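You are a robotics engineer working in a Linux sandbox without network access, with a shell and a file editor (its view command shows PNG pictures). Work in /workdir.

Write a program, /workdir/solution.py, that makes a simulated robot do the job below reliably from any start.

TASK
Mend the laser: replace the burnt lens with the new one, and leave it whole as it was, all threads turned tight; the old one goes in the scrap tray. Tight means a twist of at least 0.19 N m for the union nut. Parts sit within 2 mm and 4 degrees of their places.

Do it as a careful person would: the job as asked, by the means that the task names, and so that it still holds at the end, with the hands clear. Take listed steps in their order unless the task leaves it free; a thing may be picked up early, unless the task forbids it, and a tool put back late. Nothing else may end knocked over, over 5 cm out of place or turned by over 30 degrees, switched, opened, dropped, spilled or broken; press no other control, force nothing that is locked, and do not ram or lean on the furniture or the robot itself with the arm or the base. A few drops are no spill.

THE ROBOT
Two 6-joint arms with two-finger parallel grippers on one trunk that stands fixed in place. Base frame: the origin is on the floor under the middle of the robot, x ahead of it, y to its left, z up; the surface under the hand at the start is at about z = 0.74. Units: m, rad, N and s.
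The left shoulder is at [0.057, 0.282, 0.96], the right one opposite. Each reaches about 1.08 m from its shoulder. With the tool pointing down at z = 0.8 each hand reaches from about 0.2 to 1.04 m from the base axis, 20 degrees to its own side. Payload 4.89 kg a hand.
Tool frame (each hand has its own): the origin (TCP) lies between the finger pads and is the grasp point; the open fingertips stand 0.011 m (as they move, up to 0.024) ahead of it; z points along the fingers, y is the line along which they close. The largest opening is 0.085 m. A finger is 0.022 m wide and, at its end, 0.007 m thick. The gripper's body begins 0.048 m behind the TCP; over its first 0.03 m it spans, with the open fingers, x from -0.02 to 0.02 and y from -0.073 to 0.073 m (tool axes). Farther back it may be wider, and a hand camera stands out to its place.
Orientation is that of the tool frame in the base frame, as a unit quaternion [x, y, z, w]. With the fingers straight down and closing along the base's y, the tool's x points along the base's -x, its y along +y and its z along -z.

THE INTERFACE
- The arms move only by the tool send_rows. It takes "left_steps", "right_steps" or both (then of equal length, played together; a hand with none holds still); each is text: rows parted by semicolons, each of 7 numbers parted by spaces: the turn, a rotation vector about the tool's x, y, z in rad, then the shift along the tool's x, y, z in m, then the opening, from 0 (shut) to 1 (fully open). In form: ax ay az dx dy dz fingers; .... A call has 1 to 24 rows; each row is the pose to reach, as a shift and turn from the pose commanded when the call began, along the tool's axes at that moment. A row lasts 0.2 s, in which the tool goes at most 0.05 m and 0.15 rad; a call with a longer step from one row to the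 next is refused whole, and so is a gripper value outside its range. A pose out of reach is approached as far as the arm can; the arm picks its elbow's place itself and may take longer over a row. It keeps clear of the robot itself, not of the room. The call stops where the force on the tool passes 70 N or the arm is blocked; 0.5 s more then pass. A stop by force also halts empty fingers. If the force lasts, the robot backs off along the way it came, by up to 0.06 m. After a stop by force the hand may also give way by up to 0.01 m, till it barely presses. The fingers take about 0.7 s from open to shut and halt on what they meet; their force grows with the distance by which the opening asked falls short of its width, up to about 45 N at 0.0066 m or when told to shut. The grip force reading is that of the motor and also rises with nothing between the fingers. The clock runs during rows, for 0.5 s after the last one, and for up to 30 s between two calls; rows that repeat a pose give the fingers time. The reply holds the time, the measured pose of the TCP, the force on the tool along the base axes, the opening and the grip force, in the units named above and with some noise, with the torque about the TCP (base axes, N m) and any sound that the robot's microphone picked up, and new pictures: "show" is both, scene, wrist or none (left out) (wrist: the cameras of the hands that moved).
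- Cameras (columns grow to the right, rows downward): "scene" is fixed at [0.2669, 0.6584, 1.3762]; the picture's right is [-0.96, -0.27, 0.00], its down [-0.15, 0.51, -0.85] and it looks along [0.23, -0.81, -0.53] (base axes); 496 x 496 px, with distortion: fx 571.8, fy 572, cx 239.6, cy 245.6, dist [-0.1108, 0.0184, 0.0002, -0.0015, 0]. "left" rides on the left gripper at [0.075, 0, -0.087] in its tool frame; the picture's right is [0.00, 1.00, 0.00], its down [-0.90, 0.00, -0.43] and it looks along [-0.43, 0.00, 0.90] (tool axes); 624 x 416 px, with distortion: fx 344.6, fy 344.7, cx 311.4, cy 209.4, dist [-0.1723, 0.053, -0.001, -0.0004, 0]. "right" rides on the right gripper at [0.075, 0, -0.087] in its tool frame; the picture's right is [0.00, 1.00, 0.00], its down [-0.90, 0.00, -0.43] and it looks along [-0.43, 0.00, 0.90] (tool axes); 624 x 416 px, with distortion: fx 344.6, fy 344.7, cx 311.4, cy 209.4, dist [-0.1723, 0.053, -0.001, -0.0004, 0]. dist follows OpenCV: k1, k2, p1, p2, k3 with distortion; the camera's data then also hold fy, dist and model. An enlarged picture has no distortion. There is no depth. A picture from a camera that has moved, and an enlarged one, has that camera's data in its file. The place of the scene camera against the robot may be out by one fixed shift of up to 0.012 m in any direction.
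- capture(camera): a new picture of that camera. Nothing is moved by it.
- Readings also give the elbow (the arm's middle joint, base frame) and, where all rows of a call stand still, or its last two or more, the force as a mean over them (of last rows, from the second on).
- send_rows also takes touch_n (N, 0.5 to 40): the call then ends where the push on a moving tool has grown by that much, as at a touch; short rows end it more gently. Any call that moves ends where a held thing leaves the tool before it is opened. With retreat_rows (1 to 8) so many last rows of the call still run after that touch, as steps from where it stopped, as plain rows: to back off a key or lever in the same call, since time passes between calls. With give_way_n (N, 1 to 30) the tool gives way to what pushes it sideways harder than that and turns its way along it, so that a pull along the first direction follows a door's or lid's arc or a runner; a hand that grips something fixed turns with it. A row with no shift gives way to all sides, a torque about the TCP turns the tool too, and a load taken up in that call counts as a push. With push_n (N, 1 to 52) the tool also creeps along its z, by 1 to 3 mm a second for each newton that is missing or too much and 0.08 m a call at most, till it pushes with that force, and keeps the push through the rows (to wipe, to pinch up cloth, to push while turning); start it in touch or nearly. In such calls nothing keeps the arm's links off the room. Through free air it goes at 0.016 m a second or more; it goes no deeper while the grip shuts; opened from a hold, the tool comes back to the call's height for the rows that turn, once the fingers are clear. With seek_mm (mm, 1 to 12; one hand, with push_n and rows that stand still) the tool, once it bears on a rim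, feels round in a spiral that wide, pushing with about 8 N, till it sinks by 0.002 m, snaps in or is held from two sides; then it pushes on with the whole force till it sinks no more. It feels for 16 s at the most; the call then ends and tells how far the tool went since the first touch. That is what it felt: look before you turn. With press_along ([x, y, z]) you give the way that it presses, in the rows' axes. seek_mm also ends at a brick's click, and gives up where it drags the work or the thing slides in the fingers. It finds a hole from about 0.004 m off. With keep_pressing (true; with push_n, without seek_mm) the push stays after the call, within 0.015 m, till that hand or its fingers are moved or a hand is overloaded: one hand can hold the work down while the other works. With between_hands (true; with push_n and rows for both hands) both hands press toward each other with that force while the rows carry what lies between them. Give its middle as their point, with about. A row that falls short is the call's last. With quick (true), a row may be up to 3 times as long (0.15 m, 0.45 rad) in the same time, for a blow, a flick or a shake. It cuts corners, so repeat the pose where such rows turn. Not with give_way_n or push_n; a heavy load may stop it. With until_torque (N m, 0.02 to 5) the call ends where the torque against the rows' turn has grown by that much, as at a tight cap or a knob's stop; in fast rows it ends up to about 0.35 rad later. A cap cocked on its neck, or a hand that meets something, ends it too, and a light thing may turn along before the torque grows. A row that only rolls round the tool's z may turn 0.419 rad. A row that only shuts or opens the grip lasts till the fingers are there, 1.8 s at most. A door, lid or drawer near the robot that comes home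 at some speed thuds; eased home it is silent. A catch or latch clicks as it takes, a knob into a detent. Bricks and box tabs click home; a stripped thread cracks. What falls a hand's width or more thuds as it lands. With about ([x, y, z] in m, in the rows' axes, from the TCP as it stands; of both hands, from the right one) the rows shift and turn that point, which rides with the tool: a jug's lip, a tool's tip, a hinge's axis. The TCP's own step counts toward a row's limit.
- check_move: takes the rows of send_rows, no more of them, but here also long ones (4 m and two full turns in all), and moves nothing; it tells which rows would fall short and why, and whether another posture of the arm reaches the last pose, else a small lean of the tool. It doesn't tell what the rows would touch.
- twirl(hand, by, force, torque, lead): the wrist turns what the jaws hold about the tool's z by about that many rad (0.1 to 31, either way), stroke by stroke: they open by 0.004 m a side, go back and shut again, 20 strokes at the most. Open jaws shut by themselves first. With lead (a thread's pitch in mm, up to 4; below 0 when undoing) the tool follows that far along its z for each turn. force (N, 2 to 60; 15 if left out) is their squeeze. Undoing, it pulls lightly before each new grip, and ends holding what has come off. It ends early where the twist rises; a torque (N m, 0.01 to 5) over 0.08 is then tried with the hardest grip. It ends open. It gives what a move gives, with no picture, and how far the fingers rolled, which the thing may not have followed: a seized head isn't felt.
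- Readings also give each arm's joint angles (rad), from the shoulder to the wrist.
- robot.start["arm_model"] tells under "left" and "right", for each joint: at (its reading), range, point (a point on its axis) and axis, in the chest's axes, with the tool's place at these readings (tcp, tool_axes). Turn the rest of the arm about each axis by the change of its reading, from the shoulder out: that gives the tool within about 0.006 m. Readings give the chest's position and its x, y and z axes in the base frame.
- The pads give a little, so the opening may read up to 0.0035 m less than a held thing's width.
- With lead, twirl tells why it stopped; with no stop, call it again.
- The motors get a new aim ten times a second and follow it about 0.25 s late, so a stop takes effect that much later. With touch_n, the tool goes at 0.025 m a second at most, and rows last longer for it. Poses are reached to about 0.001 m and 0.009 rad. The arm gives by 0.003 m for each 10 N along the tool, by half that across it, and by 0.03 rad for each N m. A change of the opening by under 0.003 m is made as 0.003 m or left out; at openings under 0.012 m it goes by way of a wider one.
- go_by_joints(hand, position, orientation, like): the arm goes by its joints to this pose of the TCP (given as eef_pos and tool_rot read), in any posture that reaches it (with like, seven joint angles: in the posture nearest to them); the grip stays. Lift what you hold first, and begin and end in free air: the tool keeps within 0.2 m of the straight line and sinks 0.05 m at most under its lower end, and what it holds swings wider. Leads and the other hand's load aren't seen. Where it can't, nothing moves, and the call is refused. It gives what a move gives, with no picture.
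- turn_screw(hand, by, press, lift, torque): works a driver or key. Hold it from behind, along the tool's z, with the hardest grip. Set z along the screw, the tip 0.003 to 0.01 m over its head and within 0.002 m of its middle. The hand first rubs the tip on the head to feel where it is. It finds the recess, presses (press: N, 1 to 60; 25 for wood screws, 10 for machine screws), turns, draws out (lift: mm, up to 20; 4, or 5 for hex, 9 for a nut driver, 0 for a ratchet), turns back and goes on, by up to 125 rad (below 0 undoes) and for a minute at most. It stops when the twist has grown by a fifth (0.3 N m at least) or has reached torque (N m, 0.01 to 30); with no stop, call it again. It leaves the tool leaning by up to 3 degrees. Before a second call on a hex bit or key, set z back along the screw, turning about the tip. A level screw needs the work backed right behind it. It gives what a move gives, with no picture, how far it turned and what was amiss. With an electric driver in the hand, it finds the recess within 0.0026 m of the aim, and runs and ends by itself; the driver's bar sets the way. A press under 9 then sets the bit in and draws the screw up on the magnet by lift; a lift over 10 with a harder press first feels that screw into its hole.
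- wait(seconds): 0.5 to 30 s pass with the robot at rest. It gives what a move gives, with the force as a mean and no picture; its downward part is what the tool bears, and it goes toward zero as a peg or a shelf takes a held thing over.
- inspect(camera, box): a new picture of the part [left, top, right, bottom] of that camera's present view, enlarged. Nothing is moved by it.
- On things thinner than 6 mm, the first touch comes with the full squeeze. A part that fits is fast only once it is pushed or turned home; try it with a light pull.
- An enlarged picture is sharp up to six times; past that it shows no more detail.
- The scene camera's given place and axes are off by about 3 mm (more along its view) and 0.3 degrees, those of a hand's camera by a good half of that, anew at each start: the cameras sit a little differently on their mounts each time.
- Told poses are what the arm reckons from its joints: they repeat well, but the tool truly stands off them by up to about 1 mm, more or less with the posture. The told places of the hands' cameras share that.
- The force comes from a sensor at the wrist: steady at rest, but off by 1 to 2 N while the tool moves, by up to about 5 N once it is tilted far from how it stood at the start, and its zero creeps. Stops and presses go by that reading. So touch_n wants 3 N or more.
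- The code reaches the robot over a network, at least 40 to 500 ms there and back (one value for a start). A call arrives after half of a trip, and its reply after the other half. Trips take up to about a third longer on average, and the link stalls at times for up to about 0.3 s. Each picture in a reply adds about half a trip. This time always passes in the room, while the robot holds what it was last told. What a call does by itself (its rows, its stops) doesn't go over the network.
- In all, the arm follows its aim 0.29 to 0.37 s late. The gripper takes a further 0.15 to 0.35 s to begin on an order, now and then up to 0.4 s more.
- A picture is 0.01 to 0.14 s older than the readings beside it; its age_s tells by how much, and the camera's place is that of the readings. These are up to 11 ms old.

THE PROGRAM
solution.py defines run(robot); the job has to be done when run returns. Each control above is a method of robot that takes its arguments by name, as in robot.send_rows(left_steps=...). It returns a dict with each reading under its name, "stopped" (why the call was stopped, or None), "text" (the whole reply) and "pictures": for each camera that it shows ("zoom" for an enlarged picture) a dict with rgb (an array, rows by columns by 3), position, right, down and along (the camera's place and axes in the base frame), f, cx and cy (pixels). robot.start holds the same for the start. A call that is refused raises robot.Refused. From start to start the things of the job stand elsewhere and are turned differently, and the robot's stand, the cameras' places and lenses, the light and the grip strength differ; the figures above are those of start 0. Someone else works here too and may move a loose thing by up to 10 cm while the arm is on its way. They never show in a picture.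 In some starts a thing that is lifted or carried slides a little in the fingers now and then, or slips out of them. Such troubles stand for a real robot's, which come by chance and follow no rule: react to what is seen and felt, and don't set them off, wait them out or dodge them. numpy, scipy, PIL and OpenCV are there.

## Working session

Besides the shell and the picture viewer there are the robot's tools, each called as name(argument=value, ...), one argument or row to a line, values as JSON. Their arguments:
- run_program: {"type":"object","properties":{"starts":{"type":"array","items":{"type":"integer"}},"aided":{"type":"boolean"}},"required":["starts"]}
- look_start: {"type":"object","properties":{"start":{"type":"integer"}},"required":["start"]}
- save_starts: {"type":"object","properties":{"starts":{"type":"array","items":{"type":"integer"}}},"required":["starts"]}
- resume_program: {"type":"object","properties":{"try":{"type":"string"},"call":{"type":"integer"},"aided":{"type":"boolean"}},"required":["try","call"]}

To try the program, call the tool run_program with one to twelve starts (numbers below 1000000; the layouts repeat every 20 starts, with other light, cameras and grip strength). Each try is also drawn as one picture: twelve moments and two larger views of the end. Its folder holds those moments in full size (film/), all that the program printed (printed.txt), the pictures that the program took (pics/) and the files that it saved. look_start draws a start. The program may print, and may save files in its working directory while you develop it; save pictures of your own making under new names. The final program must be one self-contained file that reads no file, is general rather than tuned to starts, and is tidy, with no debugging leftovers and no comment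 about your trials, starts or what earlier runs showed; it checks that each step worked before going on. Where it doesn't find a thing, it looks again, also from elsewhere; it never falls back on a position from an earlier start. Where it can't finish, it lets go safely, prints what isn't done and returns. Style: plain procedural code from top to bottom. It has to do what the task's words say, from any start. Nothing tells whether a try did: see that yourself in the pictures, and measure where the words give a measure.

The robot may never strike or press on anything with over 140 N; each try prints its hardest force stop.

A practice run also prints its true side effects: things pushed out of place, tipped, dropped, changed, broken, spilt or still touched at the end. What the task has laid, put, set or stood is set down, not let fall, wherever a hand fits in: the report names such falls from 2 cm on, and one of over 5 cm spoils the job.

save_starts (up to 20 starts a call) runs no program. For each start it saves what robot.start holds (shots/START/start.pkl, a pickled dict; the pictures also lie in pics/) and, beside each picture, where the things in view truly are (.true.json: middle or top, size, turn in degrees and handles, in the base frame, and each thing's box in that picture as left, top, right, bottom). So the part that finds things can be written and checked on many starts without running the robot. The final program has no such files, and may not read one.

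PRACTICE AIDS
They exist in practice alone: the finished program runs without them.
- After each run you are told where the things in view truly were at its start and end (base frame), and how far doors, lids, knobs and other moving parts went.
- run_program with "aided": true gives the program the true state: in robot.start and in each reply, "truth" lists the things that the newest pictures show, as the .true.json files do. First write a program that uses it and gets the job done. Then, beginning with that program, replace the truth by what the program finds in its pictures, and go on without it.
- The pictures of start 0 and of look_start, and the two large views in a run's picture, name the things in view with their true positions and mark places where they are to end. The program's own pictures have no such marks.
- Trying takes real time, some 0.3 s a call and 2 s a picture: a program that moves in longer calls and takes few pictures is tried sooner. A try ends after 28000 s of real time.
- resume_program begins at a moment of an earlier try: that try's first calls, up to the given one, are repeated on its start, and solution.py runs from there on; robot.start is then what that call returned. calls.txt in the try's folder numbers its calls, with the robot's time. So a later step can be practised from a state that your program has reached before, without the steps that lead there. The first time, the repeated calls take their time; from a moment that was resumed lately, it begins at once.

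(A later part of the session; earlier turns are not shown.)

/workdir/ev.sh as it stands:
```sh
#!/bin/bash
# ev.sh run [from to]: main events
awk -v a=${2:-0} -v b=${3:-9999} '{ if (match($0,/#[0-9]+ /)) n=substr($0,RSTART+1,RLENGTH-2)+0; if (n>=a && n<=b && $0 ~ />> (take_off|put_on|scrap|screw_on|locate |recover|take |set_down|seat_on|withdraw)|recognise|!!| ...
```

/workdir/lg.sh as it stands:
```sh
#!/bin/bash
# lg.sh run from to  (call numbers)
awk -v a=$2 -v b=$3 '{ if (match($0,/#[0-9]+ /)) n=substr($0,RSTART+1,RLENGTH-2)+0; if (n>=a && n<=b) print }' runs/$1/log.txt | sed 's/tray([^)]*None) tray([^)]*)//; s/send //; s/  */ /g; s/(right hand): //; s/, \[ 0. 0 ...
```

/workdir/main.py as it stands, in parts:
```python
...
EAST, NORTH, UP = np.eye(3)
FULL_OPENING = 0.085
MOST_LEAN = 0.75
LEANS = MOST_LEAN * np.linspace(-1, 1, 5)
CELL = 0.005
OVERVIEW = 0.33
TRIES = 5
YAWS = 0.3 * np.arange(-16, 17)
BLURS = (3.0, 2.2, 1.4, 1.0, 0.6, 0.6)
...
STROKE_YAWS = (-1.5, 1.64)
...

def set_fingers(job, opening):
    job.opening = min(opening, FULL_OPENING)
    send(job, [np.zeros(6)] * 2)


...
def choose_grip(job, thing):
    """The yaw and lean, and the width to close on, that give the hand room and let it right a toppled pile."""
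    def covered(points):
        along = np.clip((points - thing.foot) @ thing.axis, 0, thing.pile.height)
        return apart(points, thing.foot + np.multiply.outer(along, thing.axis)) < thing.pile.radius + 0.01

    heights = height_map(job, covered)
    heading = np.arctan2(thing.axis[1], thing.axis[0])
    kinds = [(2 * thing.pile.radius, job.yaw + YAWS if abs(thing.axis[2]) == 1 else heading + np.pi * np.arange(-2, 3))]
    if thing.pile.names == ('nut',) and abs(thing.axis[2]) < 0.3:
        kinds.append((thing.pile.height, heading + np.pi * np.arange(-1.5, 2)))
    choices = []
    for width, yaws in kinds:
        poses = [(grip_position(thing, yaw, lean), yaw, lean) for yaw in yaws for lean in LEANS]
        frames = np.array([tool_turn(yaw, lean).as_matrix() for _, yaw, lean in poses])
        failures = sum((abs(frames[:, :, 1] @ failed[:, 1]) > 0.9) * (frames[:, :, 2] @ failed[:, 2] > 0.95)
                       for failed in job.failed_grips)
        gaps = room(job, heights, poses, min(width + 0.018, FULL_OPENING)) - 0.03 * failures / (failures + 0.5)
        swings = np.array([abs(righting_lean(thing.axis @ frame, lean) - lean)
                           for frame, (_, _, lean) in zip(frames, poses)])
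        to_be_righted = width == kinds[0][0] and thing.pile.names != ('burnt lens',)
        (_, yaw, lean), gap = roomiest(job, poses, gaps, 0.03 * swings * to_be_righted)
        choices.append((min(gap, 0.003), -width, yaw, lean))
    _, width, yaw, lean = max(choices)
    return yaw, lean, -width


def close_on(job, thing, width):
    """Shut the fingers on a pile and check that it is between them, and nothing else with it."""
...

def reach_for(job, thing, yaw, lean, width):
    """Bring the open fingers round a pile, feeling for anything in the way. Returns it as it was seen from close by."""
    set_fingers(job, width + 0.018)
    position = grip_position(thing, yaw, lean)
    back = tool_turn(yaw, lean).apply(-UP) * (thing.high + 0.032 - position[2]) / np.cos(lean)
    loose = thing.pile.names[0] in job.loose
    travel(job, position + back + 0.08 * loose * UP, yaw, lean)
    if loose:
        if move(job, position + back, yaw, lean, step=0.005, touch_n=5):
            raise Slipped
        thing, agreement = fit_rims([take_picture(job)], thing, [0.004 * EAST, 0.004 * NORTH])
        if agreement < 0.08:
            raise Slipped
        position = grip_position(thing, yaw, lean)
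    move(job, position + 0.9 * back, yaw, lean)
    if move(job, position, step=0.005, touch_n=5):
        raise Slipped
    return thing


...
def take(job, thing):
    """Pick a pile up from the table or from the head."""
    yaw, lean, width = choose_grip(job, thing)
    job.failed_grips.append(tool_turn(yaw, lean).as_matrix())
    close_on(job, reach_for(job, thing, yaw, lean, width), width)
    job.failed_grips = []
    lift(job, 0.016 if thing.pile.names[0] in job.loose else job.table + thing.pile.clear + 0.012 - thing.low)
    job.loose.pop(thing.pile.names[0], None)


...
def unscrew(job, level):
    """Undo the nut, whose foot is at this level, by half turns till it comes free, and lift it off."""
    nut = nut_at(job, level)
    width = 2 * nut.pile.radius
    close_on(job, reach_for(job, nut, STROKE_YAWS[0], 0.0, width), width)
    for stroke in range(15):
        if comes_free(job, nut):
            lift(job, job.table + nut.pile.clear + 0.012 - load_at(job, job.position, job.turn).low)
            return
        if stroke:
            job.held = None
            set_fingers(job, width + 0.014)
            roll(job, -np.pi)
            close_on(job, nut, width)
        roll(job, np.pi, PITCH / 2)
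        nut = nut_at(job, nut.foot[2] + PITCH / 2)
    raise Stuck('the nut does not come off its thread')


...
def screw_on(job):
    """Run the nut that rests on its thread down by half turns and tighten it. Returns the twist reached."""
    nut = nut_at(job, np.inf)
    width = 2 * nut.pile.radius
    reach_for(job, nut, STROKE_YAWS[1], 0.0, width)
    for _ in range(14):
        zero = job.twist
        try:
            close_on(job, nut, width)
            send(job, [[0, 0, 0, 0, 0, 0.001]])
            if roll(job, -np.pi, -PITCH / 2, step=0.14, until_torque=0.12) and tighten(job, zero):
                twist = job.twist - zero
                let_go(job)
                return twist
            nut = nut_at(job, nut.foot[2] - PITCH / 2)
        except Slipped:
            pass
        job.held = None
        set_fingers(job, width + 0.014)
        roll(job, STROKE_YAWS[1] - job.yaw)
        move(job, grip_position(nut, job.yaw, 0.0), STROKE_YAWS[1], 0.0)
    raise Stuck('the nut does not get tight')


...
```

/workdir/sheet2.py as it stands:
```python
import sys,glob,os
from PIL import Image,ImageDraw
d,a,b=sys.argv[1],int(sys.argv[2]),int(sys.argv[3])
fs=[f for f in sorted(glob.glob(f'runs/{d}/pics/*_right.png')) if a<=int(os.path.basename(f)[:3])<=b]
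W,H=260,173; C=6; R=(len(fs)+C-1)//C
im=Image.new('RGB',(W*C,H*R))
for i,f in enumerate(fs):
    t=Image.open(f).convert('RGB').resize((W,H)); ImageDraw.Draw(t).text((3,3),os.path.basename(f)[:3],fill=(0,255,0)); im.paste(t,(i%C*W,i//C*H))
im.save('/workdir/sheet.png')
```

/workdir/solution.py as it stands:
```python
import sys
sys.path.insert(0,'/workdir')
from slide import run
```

run_program(
  starts=[17007,18001,19002,20006,2119],
  aided=true,
)

```text
start 17007: the program ran to its end; ended at 550 s after 306 calls; force stops 0; side effects: none; picture: runs/046_start17007/film.png
truly, at the start (base frame, m): new lens middle [0.809, -0.054, 0.748], turned 102.0 degrees; outer cone middle [0.78, 0.065, 0.876], turned -90.0 degrees; union nut middle [0.78, 0.065, 0.839], turned -90.0 degrees; scrap tray top [0.906, -0.086, 0.744], turned 91.0 degrees; nozzle tip middle [0.605, 0.312, 0.756], turned 90.0 degrees; nozzle tip middle [0.605, 0.362, 0.756], turned 90.0 degrees; green sample mount middle [0.69, -0.2, 0.75], turned -90.0 degrees; sample box left front ear middle [0.656, -0.289, 0.741], turned to 0.0 degrees (shut 90.0, open 0.0); nozzle tip middle [0.655, 0.312, 0.756], turned 90.0 degrees; nozzle tip middle [0.655, 0.362, 0.756], turned 90.0 degrees; nozzle tip middle [0.705, 0.312, 0.756], turned 90.0 degrees; sample box inner wall middle [0.612, -0.4, 0.741], turned to 0.0 degrees (shut 90.0, open 0.0); sample box wall top middle [0.634, -0.4, 0.741], turned to 0.0 degrees (shut 90.0, open 0.0); sample box left side middle [0.753, -0.289, 0.741], turned to 0.0 degrees (shut 90.0, open 0.0); nozzle tip middle [0.705, 0.362, 0.756], turned 90.0 degrees; sample box front wall middle [0.657, -0.4, 0.741], turned to -0.0 degrees (shut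 90.0, open 0.0)
truly, at the end (base frame, m): new lens middle [0.78, 0.065, 0.823], turned 101.0 degrees; inner cone middle [0.78, 0.065, 0.867], turned -90.0 degrees; outer cone middle [0.78, 0.065, 0.876], turned -90.0 degrees; union nut middle [0.78, 0.065, 0.839], turned 82.0 degrees; burnt lens middle [0.904, -0.086, 0.752], turned -133.0 degrees; scrap tray top [0.906, -0.086, 0.744], turned 91.0 degrees; scrap tray middle [0.906, -0.086, 0.752], turned -89.0 degrees; nozzle tip middle [0.705, 0.312, 0.756], turned 90.0 degrees; black sample mount middle [0.8, -0.2, 0.75], turned -90.0 degrees; head leaflet middle [1.115, 0.069, 0.873], turned -84.0 degrees; nozzle tip middle [0.655, 0.312, 0.756], turned 90.0 degrees; green sample mount middle [0.69, -0.2, 0.75], turned -90.0 degrees; nozzle tip middle [0.605, 0.312, 0.756], turned 90.0 degrees; nozzle tip middle [0.705, 0.362, 0.756], turned 90.0 degrees; nozzle tip middle [0.655, 0.362, 0.756], turned 90.0 degrees; nozzle tip middle [0.605, 0.362, 0.756], turned 90.0 degrees
truly, parts that move: sample box left front ear turns from 90 (shut) to 0 (open) degrees: 0 at the start, 0 to 0 on the way, 0 at the end; sample box inner wall turns from 90 (shut) to 0 (open) degrees: 0 at the start, 0 to 0 on the way, 0 at the end; sample box wall top turns from 90 (shut) to 0 (open) degrees: 0 at the start, 0 to 0 on the way, 0 at the end; sample box left side turns from 90 (shut) to 0 (open) degrees: 0 at the start, 0 to 0 on the way, 0 at the end; sample box front wall turns from 90 (shut) to 0 (open) degrees: -0 at the start, -0 to -0 on the way, -0 at the end; sample box left back ear turns from 90 (shut) to 0 (open) degrees: 0 at the start, 0 to 0 on the way, 0 at the end; sample box left lid wing turns from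 90 (shut) to 0 (open) degrees: 0 at the start, 0 to 0 on the way, 0 at the end; sample box back wall turns from 90 (shut) to 0 (open) degrees: -0 at the start, -0 to -0 on the way, -0 at the end
The nut is on its seat and tight at 0.48 N m.
The laser is mended.

start 18001: the program ran to its end; ended at 523 s after 302 calls; force stops 0; side effects: none; picture: runs/046_start18001/film.png
truly, at the start (base frame, m): new lens middle [0.489, 0.155, 0.748], turned 68.0 degrees; outer cone middle [0.53, 0.015, 0.876], turned -90.0 degrees; union nut middle [0.53, 0.015, 0.839], turned -90.0 degrees; scrap tray top [0.599, -0.12, 0.744], turned 104.0 degrees; blue tray middle [0.605, 0.358, 0.757], turned -90.0 degrees; nozzle tip middle [0.455, 0.312, 0.756], turned 90.0 degrees; nozzle tip middle [0.455, 0.262, 0.756], turned 90.0 degrees; scrap tray middle [0.599, -0.12, 0.752], turned -76.0 degrees; black sample mount middle [0.55, -0.25, 0.75], turned -90.0 degrees; nozzle tip middle [0.405, 0.312, 0.756], turned 90.0 degrees; nozzle tip middle [0.405, 0.262, 0.756], turned 90.0 degrees; green sample mount middle [0.44, -0.25, 0.75], turned -90.0 degrees; nozzle tip middle [0.355, 0.312, 0.756], turned 90.0 degrees; nozzle tip middle [0.355, 0.262, 0.756], turned 90.0 degrees; sample box left side middle [0.503, -0.339, 0.741], turned to 0.0 degrees (shut 90.0, open 0.0); sample box left back ear middle [0.599, -0.339, 0.741], turned to 0.0 degrees (shut 90.0, open 0.0)
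truly, at the end (base frame, m): new lens middle [0.53, 0.016, 0.823], turned 68.0 degrees; inner cone middle [0.53, 0.015, 0.867], turned -90.0 degrees; outer cone middle [0.53, 0.015, 0.876], turned -90.0 degrees; union nut middle [0.53, 0.015, 0.839], turned 87.0 degrees; burnt lens middle [0.598, -0.121, 0.752], turned -116.0 degrees; scrap tray top [0.599, -0.12, 0.744], turned 104.0 degrees; scrap tray middle [0.599, -0.12, 0.752], turned -76.0 degrees; head leaflet middle [0.815, 0.005, 0.873], turned -100.0 degrees; nozzle tip middle [0.455, 0.262, 0.756], turned 90.0 degrees; black sample mount middle [0.55, -0.25, 0.75], turned -90.0 degrees; nozzle tip middle [0.405, 0.262, 0.756], turned 90.0 degrees; green sample mount middle [0.44, -0.25, 0.75], turned -90.0 degrees; nozzle tip middle [0.455, 0.312, 0.756], turned 90.0 degrees; nozzle tip middle [0.405, 0.312, 0.756], turned 90.0 degrees; nozzle tip middle [0.355, 0.262, 0.756], turned 90.0 degrees; nozzle tip middle [0.355, 0.312, 0.756], turned 90.0 degrees
truly, parts that move: sample box left side turns from 90 (shut) to 0 (open) degrees: 0 at the start, 0 to 0 on the way, 0 at the end; sample box left back ear turns from 90 (shut) to 0 (open) degrees: 0 at the start, 0 to 0 on the way, 0 at the end; sample box left front ear turns from 90 (shut) to 0 (open) degrees: 0 at the start, 0 to 0 on the way, 0 at the end; sample box left lid wing turns from 90 (shut) to 0 (open) degrees: 0 at the start, 0 to 0 on the way, 0 at the end; sample box back wall turns from 90 (shut) to 0 (open) degrees: -0 at the start, -0 to -0 on the way, -0 at the end; sample box lid turns from 90 (shut) to 0 (open) degrees: 0 at the start, 0 to 0 on the way, 0 at the end; sample box lid flap turns from 90 (shut) to 0 (open)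 degrees: 0 at the start, 0 to 0 on the way, 0 at the end
The nut is on its seat and tight at 0.45 N m.
The laser is mended.

start 19002: the program ran to its end; ended at 984 s after 510 calls; force stops 0; side effects: none; picture: runs/046_start19002/film.png
truly, at the start (base frame, m): new lens middle [0.418, 0.096, 0.748], turned -71.0 degrees; outer cone middle [0.43, -0.035, 0.876], turned -90.0 degrees; union nut middle [0.43, -0.035, 0.839], turned -90.0 degrees; scrap tray top [0.5, -0.183, 0.744], turned 65.0 degrees; head leaflet middle [0.723, -0.049, 0.873], turned -96.0 degrees; blue tray middle [0.505, 0.308, 0.757], turned -90.0 degrees; nozzle tip middle [0.355, 0.212, 0.756], turned 90.0 degrees; black sample mount middle [0.45, -0.3, 0.75], turned -90.0 degrees; nozzle tip middle [0.355, 0.262, 0.756], turned 90.0 degrees; scrap tray middle [0.5, -0.183, 0.752], turned -115.0 degrees; sample box left back ear middle [0.499, -0.389, 0.741], turned to 0.0 degrees (shut 90.0, open 0.0); nozzle tip middle [0.305, 0.212, 0.756], turned 90.0 degrees; sample box left lid wing middle [0.593, -0.398, 0.741], turned to 0.0 degrees (shut 90.0, open 0.0); sample box left side middle [0.403, -0.389, 0.741], turned to 0.0 degrees (shut 90.0, open 0.0); green sample mount middle [0.34, -0.3, 0.75], turned -90.0 degrees
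truly, at the end (base frame, m): new lens middle [0.43, -0.035, 0.823], turned -71.0 degrees; inner cone middle [0.43, -0.035, 0.867], turned -38.0 degrees; outer cone middle [0.43, -0.035, 0.876], turned -38.0 degrees; union nut middle [0.43, -0.035, 0.839], turned 87.0 degrees; burnt lens middle [0.507, -0.186, 0.752], turned -156.0 degrees; scrap tray top [0.507, -0.186, 0.744], turned 62.0 degrees; scrap tray middle [0.507, -0.186, 0.752], turned -118.0 degrees; head leaflet middle [0.723, -0.049, 0.873], turned -96.0 degrees; nozzle tip middle [0.355, 0.212, 0.756], turned 90.0 degrees; black sample mount middle [0.45, -0.3, 0.75], turned -90.0 degrees; nozzle tip middle [0.305, 0.212, 0.756], turned 90.0 degrees; green sample mount middle [0.34, -0.3, 0.75], turned -90.0 degrees; nozzle tip middle [0.355, 0.262, 0.756], turned 90.0 degrees; blue tray middle [0.505, 0.308, 0.757], turned -90.0 degrees; nozzle tip middle [0.305, 0.262, 0.756], turned 90.0 degrees
truly, parts that move: sample box left back ear turns from 90 (shut) to 0 (open) degrees: 0 at the start, 0 to 0 on the way, 0 at the end; sample box left lid wing turns from 90 (shut) to 0 (open) degrees: 0 at the start, 0 to 0 on the way, 0 at the end; sample box left side turns from 90 (shut) to 0 (open) degrees: 0 at the start, 0 to 0 on the way, 0 at the end; sample box left front ear turns from 90 (shut) to 0 (open) degrees: 0 at the start, 0 to 0 on the way, 0 at the end; sample box back wall turns from 90 (shut) to 0 (open) degrees: -0 at the start, -0 to -0 on the way, -0 at the end; sample box lid turns from 90 (shut) to 0 (open) degrees: 0 at the start, 0 to 0 on the way, 0 at the end; sample box lid flap turns from 90 (shut) to 0 (open) degrees: 0 at the start, 0 to 0 on the way, 0 at the end
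The nut is on its seat and tight at 0.41 N m.
The laser is mended.

start 20006: the program ran to its end; ended at 447 s after 281 calls; force stops 0; side effects: none; picture: runs/046_start20006/film.png
truly, at the start (base frame, m): new lens middle [0.639, 0.133, 0.748], turned -102.0 degrees; outer cone middle [0.53, 0.065, 0.876], turned -90.0 degrees; union nut middle [0.53, 0.065, 0.839], turned -90.0 degrees; scrap tray top [0.51, -0.074, 0.744], turned 80.0 degrees; blue tray middle [0.605, 0.408, 0.757], turned -90.0 degrees; nozzle tip middle [0.455, 0.362, 0.756], turned 90.0 degrees; nozzle tip middle [0.455, 0.312, 0.756], turned 90.0 degrees; nozzle tip middle [0.405, 0.362, 0.756], turned 90.0 degrees; nozzle tip middle [0.405, 0.312, 0.756], turned 90.0 degrees; black sample mount middle [0.55, -0.2, 0.75], turned -90.0 degrees; green sample mount middle [0.44, -0.2, 0.75], turned -90.0 degrees; sample box left side middle [0.503, -0.289, 0.741], turned to 0.0 degrees (shut 90.0, open 0.0); sample box left back ear middle [0.599, -0.289, 0.741], turned to 0.0 degrees (shut 90.0, open 0.0); scrap tray middle [0.51, -0.074, 0.752], turned -100.0 degrees; sample box left front ear middle [0.406, -0.289, 0.741], turned to 0.0 degrees (shut 90.0, open 0.0)
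truly, at the end (base frame, m): new lens middle [0.639, 0.133, 0.748], turned -102.0 degrees; outer cone middle [0.53, 0.065, 0.876], turned -90.0 degrees; union nut middle [0.53, 0.065, 0.839], turned -90.0 degrees; scrap tray top [0.51, -0.074, 0.744], turned 80.0 degrees; green sample mount middle [0.44, -0.2, 0.75], turned -90.0 degrees; scrap tray middle [0.51, -0.074, 0.752], turned -100.0 degrees; black sample mount middle [0.55, -0.2, 0.75], turned -90.0 degrees; sample box left side middle [0.503, -0.289, 0.741], turned to 0.0 degrees (shut 90.0, open 0.0); sample box left front ear middle [0.406, -0.289, 0.741], turned to 0.0 degrees (shut 90.0, open 0.0); sample box left back ear middle [0.599, -0.289, 0.741], turned to 0.0 degrees (shut 90.0, open 0.0); nozzle tip middle [0.455, 0.362, 0.756], turned 90.0 degrees; nozzle tip middle [0.405, 0.362, 0.756], turned 90.0 degrees; nozzle tip middle [0.455, 0.312, 0.756], turned 90.0 degrees; blue tray middle [0.605, 0.408, 0.757], turned -90.0 degrees; nozzle tip middle [0.405, 0.312, 0.756], turned 90.0 degrees; sample box middle [0.503, -0.4, 0.741], turned -90.0 degrees
truly, parts that move: sample box left side turns from 90 (shut) to 0 (open) degrees: 0 at the start, 0 to 0 on the way, 0 at the end; sample box left back ear turns from 90 (shut) to 0 (open) degrees: 0 at the start, 0 to 0 on the way, 0 at the end; sample box left front ear turns from 90 (shut) to 0 (open) degrees: 0 at the start, 0 to 0 on the way, 0 at the end; sample box left lid wing turns from 90 (shut) to 0 (open) degrees: 0 at the start, 0 to 0 on the way, 0 at the end; sample box back wall turns from 90 (shut) to 0 (open) degrees: -0 at the start, -0 to -0 on the way, -0 at the end; sample box front wall turns from 90 (shut) to 0 (open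) degrees: -0 at the start, -0 to -0 on the way, -0 at the end; sample box lid flap turns from 90 (shut) to 0 (open) degrees: 0 at the start, 0 to 0 on the way, 0 at the end; sample box lid turns from 90 (shut) to 0 (open) degrees: 0 at the start, 0 to 0 on the way, 0 at the end
Stopped: the seal ring was not found. Not done: unscrew the nut; take the rings and cones off; put the burnt lens in the scrap tray; fit the new lens; put the rings and cones back; put the nut back; tighten the nut.

start 2119: the program ran to its end; ended at 1202 s after 581 calls; force stops 0; side effects: none; picture: runs/046_start2119/film.png
truly, at the start (base frame, m): new lens middle [0.389, 0.074, 0.748], turned 103.0 degrees; outer cone middle [0.48, 0.065, 0.876], turned -90.0 degrees; union nut middle [0.48, 0.065, 0.839], turned -90.0 degrees; scrap tray top [0.549, -0.075, 0.744], turned 65.0 degrees; black sample mount middle [0.5, -0.2, 0.75], turned -90.0 degrees; blue tray middle [0.555, 0.408, 0.757], turned -90.0 degrees; sample box left back ear middle [0.549, -0.289, 0.741], turned to 0.0 degrees (shut 90.0, open 0.0); green sample mount middle [0.39, -0.2, 0.75], turned -90.0 degrees; scrap tray middle [0.549, -0.075, 0.752], turned -115.0 degrees; sample box left side middle [0.453, -0.289, 0.741], turned to 0.0 degrees (shut 90.0, open 0.0); nozzle tip middle [0.405, 0.312, 0.756], turned 90.0 degrees; nozzle tip middle [0.405, 0.362, 0.756], turned 90.0 degrees; sample box left lid wing middle [0.643, -0.298, 0.741], turned to 0.0 degrees (shut 90.0, open 0.0); sample box left front ear middle [0.356, -0.289, 0.741], turned to 0.0 degrees (shut 90.0, open 0.0); sample box back wall middle [0.55, -0.4, 0.741], turned to -0.0 degrees (shut 90.0, open 0.0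); nozzle tip middle [0.355, 0.312, 0.756], turned 90.0 degrees
truly, at the end (base frame, m): inner cone middle [0.48, 0.065, 0.867], turned 145.0 degrees; outer cone middle [0.48, 0.065, 0.876], turned 166.0 degrees; union nut middle [0.48, 0.065, 0.839], turned 84.0 degrees; burnt lens middle [0.548, -0.079, 0.752], turned -90.0 degrees; scrap tray top [0.549, -0.075, 0.744], turned 65.0 degrees; scrap tray middle [0.549, -0.075, 0.752], turned -115.0 degrees; head leaflet middle [0.758, 0.046, 0.873], turned -86.0 degrees; nozzle tip middle [0.405, 0.312, 0.756], turned 90.0 degrees; black sample mount middle [0.5, -0.2, 0.75], turned -90.0 degrees; nozzle tip middle [0.405, 0.362, 0.756], turned 90.0 degrees; blue tray middle [0.555, 0.408, 0.757], turned -90.0 degrees; nozzle tip middle [0.355, 0.312, 0.756], turned 90.0 degrees; nozzle tip middle [0.355, 0.362, 0.756], turned 90.0 degrees; green sample mount middle [0.39, -0.2, 0.75], turned -90.0 degrees; nozzle tip middle [0.305, 0.362, 0.756], turned 90.0 degrees; nozzle tip middle [0.305, 0.312, 0.756], turned 90.0 degrees
truly, parts that move: sample box left back ear turns from 90 (shut) to 0 (open) degrees: 0 at the start, 0 to 0 on the way, 0 at the end; sample box left side turns from 90 (shut) to 0 (open) degrees: 0 at the start, 0 to 0 on the way, 0 at the end; sample box left lid wing turns from 90 (shut) to 0 (open) degrees: 0 at the start, 0 to 0 on the way, 0 at the end; sample box left front ear turns from 90 (shut) to 0 (open) degrees: 0 at the start, 0 to 0 on the way, 0 at the end; sample box back wall turns from 90 (shut) to 0 (open) degrees: -0 at the start, -0 to -0 on the way, -0 at the end; sample box lid turns from 90 (shut) to 0 (open) degrees: 0 at the start, 0 to 0 on the way, 0 at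 the end
The nut is on its seat and tight at 0.44 N m.
The laser is mended.
```

```bash
cd /workdir && cp v/final_v6e.py solution.py; for s in 17007 18001; do echo == $s; n=$(grep -B3 'INJECT' runs/046_start$s/log.txt | head -1 >/dev/null; ./ev.sh 046_start$s | grep INJECT | cut -d' ' -f1); ./lg.sh 046_start$s $n $((n+3)) 150 | grep -v fit_rims; done; echo == 19002; ./ev.sh 046_start19002 85 600 120 | grep -v -e '>> locate' -e '>> recover' -e '!! take' -e 'choose_grip' | head -70
```

```text
== 17007
 TRUTH nut(712, -53, 770, 0)
 << look_at_load True foot [-0. -0. 58.7] tilt 0.1
 INJECT slide
 #81 t151.5 {'touch_n': 4} n12 p [711.8 -52.6 798.7] F [0.3, -0.4, 0.6] Tz 0.02 w 0.0568 g 33.8 stopped in row 10 TOUCH
 TRUTH nut(712, -53, 740, 0)
 << look_at_load True foot [-0.3 0. 57.9] tilt 0.1
 >> let_go 
 #83 t153.8 n2 p [711.8 -52.6 798.7] F [-0.1, -0.9, 0.6] Tz 0.02 w 0.0616 g 0.0 
== 18001
 << look_at_load True foot [-0.1 -0. 58.4] tilt -0.1
 INJECT slide
 #237 t380.2 n1 p [529.3 15.7 954.8] F [-0.6, 0.3, -1.1] Tz 0.0 w 0.0571 g 40.3 
 TRUTH nut(530, 15, 896, 0)
 #238 t385.7 {'touch_n': 4} n23 p [529.5 15.4 867.1] F [-0.5, 0.2, -0.4] Tz -0.03 w 0.0571 g 40.4 stopped in row 23 TOUCH
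 TRUTH nut(530, 15, 808, 0)
 << look_at_load True foot [-0.6 0. 59.1] tilt -0.1
 << seat_on_head True
 >> let_go 
== 19002
93 << recognise n1 None merit 0.000 pic16
93 >> take_off (seal ring, powder ring, inner cone, outer cone)
93 >> take <seal+powder+inner+outer foot [430. -34.1 827.1] tilt 0 hd 0>
101 >> set_down [538.8 43.9 740.1] 1.041 0.002
116 << recognise n4 None merit 0.000 pic20
116 >> scrap (burnt lens)
121 << recognise n1 <burnt foot [430.1 -33.9 815.2] tilt 0 hd 0> merit 0.197 pic22
121 >> take <burnt foot [430.1 -33.9 815.2] tilt 0 hd 0>
131 !! locate_tray Slipped 
141 << recognise n1 None merit 0.000 pic26
151 << recognise n18 <burnt foot [ 433.2 -122.3 759.3] tilt 164 hd 83> merit 0.194 pic29
151 >> take <burnt foot [ 433.2 -122.3 759.3] tilt 164 hd 83>
159 !! reach_for Slipped 
169 << recognise n1 None merit 0.000 pic33
177 << recognise n50 <burnt foot [ 433.1 -122.3 758.8] tilt 163 hd 85> merit 0.210 pic35
177 >> take <burnt foot [ 433.1 -122.3 758.8] tilt 163 hd 85>
185 !! reach_for Slipped 
195 << recognise n1 None merit 0.000 pic39
203 << recognise n18 <burnt foot [ 433.1 -122.4 759.3] tilt 163 hd 86> merit 0.207 pic41
203 >> take <burnt foot [ 433.1 -122.4 759.3] tilt 163 hd 86>
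211 !! reach_for Slipped 
221 << recognise n1 None merit 0.000 pic45
229 << recognise n18 <burnt foot [ 433.2 -122.3 759.3] tilt 163 hd 84> merit 0.210 pic47
229 >> take <burnt foot [ 433.2 -122.3 759.3] tilt 163 hd 84>
242 >> set_down [ 507. -185.4 744.1] 0.001 0.000
258 << recognise n18 <burnt foot [ 507.3 -185.4 760. ] tilt 180 hd -180> merit 0.188 pic52
258 >> put_on (new lens)
266 << recognise n18 <new foot [417.8 96.3 740.1] tilt 0 hd 0> merit 0.178 pic54
266 >> take <new foot [417.8 96.3 740.1] tilt 0 hd 0>
277 >> seat_on_head 
283 << seat_on_head True
291 << recognise n1 <new foot [429.6 -34. 815.3] tilt 0 hd 0> merit 0.209 pic59
291 >> put_on (seal ring, powder ring, inner cone, outer cone)
299 << recognise n285 <seal+powder+inner+outer foot [537.8 43.8 740.7] tilt 0 hd 0> merit 0.216 pic61
299 >> take <seal+powder+inner+outer foot [537.8 43.8 740.7] tilt 0 hd 0>
299 INJECT failed grip
309 << recognise n4 None merit 0.000 pic64
314 << recognise n1 <new foot [430. -33.9 815.1] tilt 0 hd 0> merit 0.194 pic66
322 << recognise n285 <seal+powder+inner+outer foot [538.2 43.7 740.3] tilt 0 hd 0> merit 0.216 pic68
322 >> take <seal+powder+inner+outer foot [538.2 43.7 740.3] tilt 0 hd 0>
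322 INJECT failed grip
332 << recognise n4 None merit 0.000 pic71
337 << recognise n1 <new foot [429.8 -33.8 815.7] tilt 0 hd 0> merit 0.190 pic73
345 << recognise n285 <seal+powder+inner+outer foot [537.9 44.1 740.7] tilt 0 hd 0> merit 0.225 pic75
353 << recognise n18 <nut foot [553.6 -30. 740.1] tilt 0 hd 0> merit 0.268 pic77
353 >> take <nut foot [553.6 -30. 740.1] tilt 0 hd 0>
364 >> set_down [463.8 103.9 740.1] -0.902 -0.004
373 >> take <seal+powder+inner+outer foot [537.9 44.1 740.7] tilt 0 hd 0>
385 >> seat_on_head 
391 << seat_on_head True
399 << recognise n4 <seal+powder+inner+outer foot [430.7 -33.9 827.6] tilt 0 hd 0> merit 0.238 pic85
399 >> put_on (nut)
406 << recognise n18 <nut foot [464.3 103.9 740.1] tilt 0 hd 0> merit 0.265 pic87
406 >> take <nut foot [464.3 103.9 740.1] tilt 0 hd 0>
417 >> seat_on_head 
423 << seat_on_head True
431 << recognise n1 <nut foot [430. -34.3 808.9] tilt 0 hd 0> merit 0.250 pic92
431 >> screw_on 
508 << recognise n1 <nut foot [430. -34.3 804.6] tilt 0 hd 0> merit 0.211 pic94
508 >> withdraw 
```

```bash
cd /workdir && ./lg.sh 046_start19002 151 160 170 | grep -v fit_rims; ./ev.sh 046_start19002 150 240 | grep choose; ./lg.sh 046_start19002 184 185 170;  ./lg.sh 046_start19002 210 211 170; ./lg.sh 046_start19002 236 239 170 | grep -v fit_rims; python sheet2.py 046_start19002 146 238
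```

```text
 << recognise n18 <burnt foot [ 433.2 -122.3 759.3] tilt 164 hd 83> merit 0.194 pic29
 << locate <burnt foot [ 433.2 -122.3 759.3] tilt 164 hd 83>
 >> clear_of_walls <burnt foot [ 433.2 -122.3 759.3] tilt 164 hd 83>
 << clear_of_walls <burnt foot [ 433.2 -122.3 759.3] tilt 164 hd 83>
 >> take <burnt foot [ 433.2 -122.3 759.3] tilt 164 hd 83>
 << choose_grip (1.444, 0.000, 0.044)
 >> reach_for <burnt foot [ 433.2 -122.3 759.3] tilt 164 hd 83> 1.444 0.000 0.044
 #152 t290.6 n2 p [ 428.8 -115.7 899.8] F [-0.4, 0.2, 0.4] Tz 0.01 w 0.0621 g 0.0 
 #153 t291.8 n1 p [ 428.5 -115.7 930.4] F [0.0, 0.2, 0.5] Tz -0.01 w 0.0621 g 0.3 
 #154 t293.9 n6 p [ 433.2 -120.4 930.7] F [-0.2, 0.3, 0.2] Tz 0.01 w 0.0621 g 0.2 
 #155 t295.3 n2 p [ 433.3 -120.4 877.4] F [-0.1, 0.2, 0.7] Tz -0.01 w 0.0621 g 0.1 
 #156 t299.5 {'touch_n': 5} n16 p [ 434. -120.4 797.3] F [0.1, 0.6, 0.6] Tz 0.0 w 0.0621 g 0.0 
 #158 t301.2 n1 p [ 432.9 -121. 794.1] F [0.4, 0.5, 0.9] Tz 0.0 w 0.0621 g 0.1 
 #159 t303.1 {'touch_n': 5} n6 p [ 433. -120.5 782. ] F [-0.1, 0.4, 0.2] Tz -0.01 w 0.0621 g 0.1 stopped in row 5 TOUCH
 TRUTH tray(502, -184, 740, 0)
 !! reach_for Slipped 
 !! take Slipped 
 >> recover 
 #160 t304.7 n2 p [ 433.1 -120.6 782.1] F [-0.3, 0.1, 0.5] Tz -0.01 w 0.0659 g 0.0 
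151 << choose_grip (1.444, 0.000, 0.044)
177 << choose_grip (1.479, 0.375, 0.044)
203 << choose_grip (1.506, 0.750, 0.044)
229 << choose_grip (1.457, 0.000, 0.044)
 #184 t349.4 n1 p [ 432.1 -135.7 794.4] F [-0.1, 0.2, 1.6] Tz -0.01 w 0.0621 g 0.1 
 #185 t351.1 {'touch_n': 5} n6 p [ 432.9 -132.5 785.1] F [0.0, 0.0, 0.4] Tz -0.01 w 0.0621 g 0.0 stopped in row 4 TOUCH
 TRUTH tray(504, -185, 740, 0)
 !! reach_for Slipped 
 !! take Slipped 
 >> recover 
 #210 t396.3 n1 p [ 431.3 -156.3 794.4] F [0.1, -0.5, 2.0] Tz 0.0 w 0.0621 g 0.1 
 #211 t398.2 {'touch_n': 5} n8 p [ 432.3 -147.2 785.2] F [0.1, 0.7, 2.3] Tz 0.01 w 0.0624 g 0.4 stopped in row 5 TOUCH
 TRUTH tray(506, -184, 740, 0)
 !! reach_for Slipped 
 !! take Slipped 
 >> recover 
 #236 t445.9 n1 p [ 433. -121.5 794.3] F [0.2, 0.5, 0.2] Tz 0.01 w 0.0621 g 0.0 
 #237 t448.1 {'touch_n': 5} n6 p [ 433. -120.5 765.8] F [0.2, -0.4, 0.7] Tz 0.01 w 0.0621 g 0.1 
 << reach_for <burnt foot [ 433. -122.6 759.3] tilt 163 hd 84>
 #238 t450.5 n2 p [ 432.9 -120.6 766.1] F [-0.5, -0.1, 0.7] Tz 0.0 w 0.0445 g 26.5 
 >> lift 0.016
 #239 t452.1 n3 p [ 432.9 -120.7 782.4] F [0.0, 0.1, -0.7] Tz -0.01 w 0.0445 g 26.7 
 TRUTH burnt(432, -121, 752, 163)
 >> locate_tray 
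```

View /workdir/sheet.png

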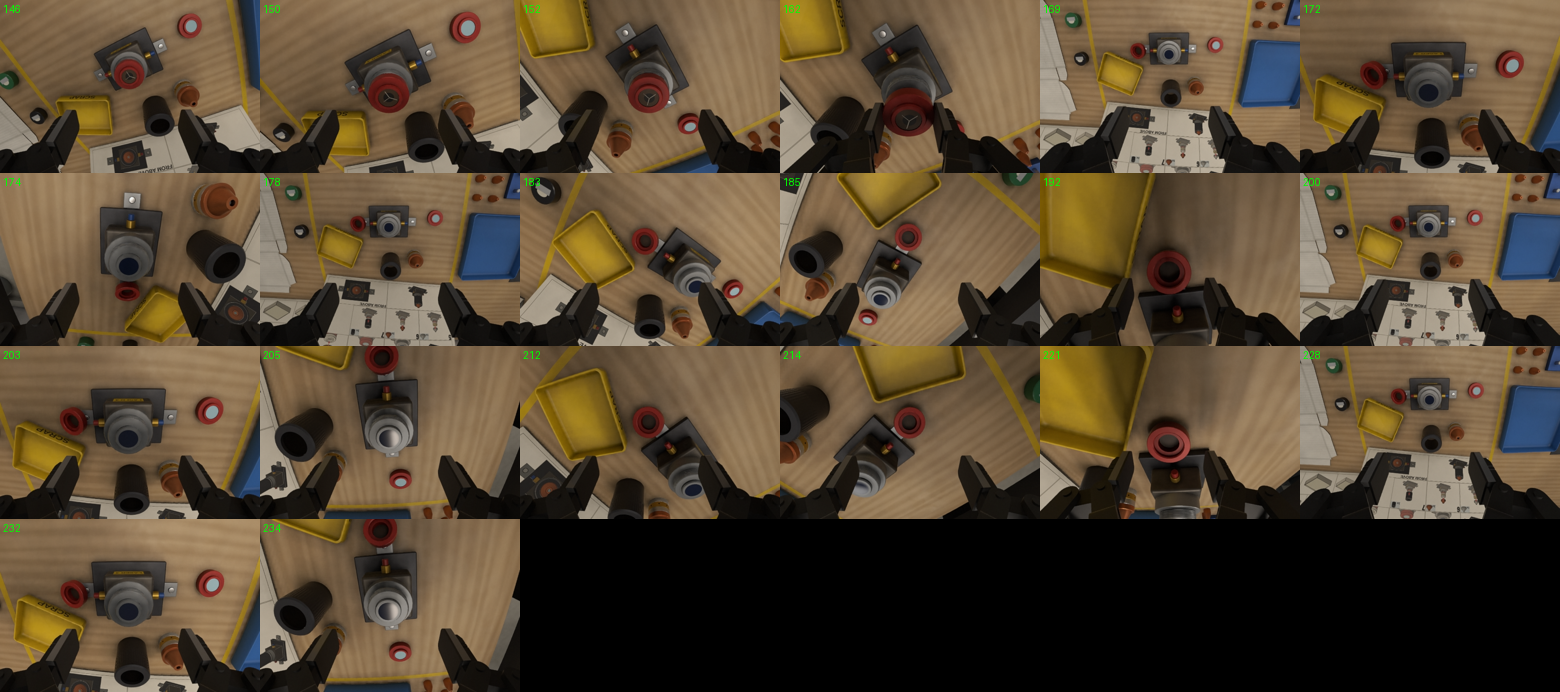

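```bash
cd /workdir && python - <<'E'
s=open('main.py').read()
def rep(a,b,n=1):
    global s
    assert s.count(a)==n,(a,s.count(a))
    s=s.replace(a,b)
rep("TRIES = 5\n","TRIES = 7\n")
rep("FULL_OPENING = 0.085\n","FULL_OPENING = 0.085\nPLAY = 0.018\n")
rep("def reach_for(job, thing, yaw, lean, width):","def reach_for(job, thing, yaw, lean, opening):")
rep("    set_fingers(job, width + 0.018)\n","    set_fingers(job, opening)\n")
rep("min(width + 0.018, FULL_OPENING)","min(width + PLAY, FULL_OPENING)")
rep('''    """Pick a pile up from the table or from the head."""
    yaw, lean, width = choose_grip(job, thing)
''','''    """Pick a pile up from the table or from the head. At every second try the fingers come in closer."""
    yaw, lean, width = choose_grip(job, thing)
    opening = width + (PLAY / 2 if len(job.failed_grips) % 2 else PLAY)
''')
rep("close_on(job, reach_for(job, thing, yaw, lean, width), width)","close_on(job, reach_for(job, thing, yaw, lean, opening), width)")
rep("reach_for(job, nut, STROKE_YAWS[0], 0.0, width), width)","reach_for(job, nut, STROKE_YAWS[0], 0.0, width + PLAY), width)")
rep("reach_for(job, nut, STROKE_YAWS[1], 0.0, width)\n","reach_for(job, nut, STROKE_YAWS[1], 0.0, width + PLAY)\n")
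open('main.py','w').write(s)
E
awk 'length>120' main.py; python -m pyflakes main.py 2>/dev/null; python -c "import main"; cp main.py v/main_v6i.py; printf "import sys\nsys.path.insert(0,'/workdir')\nfrom slide import run\n" > solution.py
```

```text
(no output)
```

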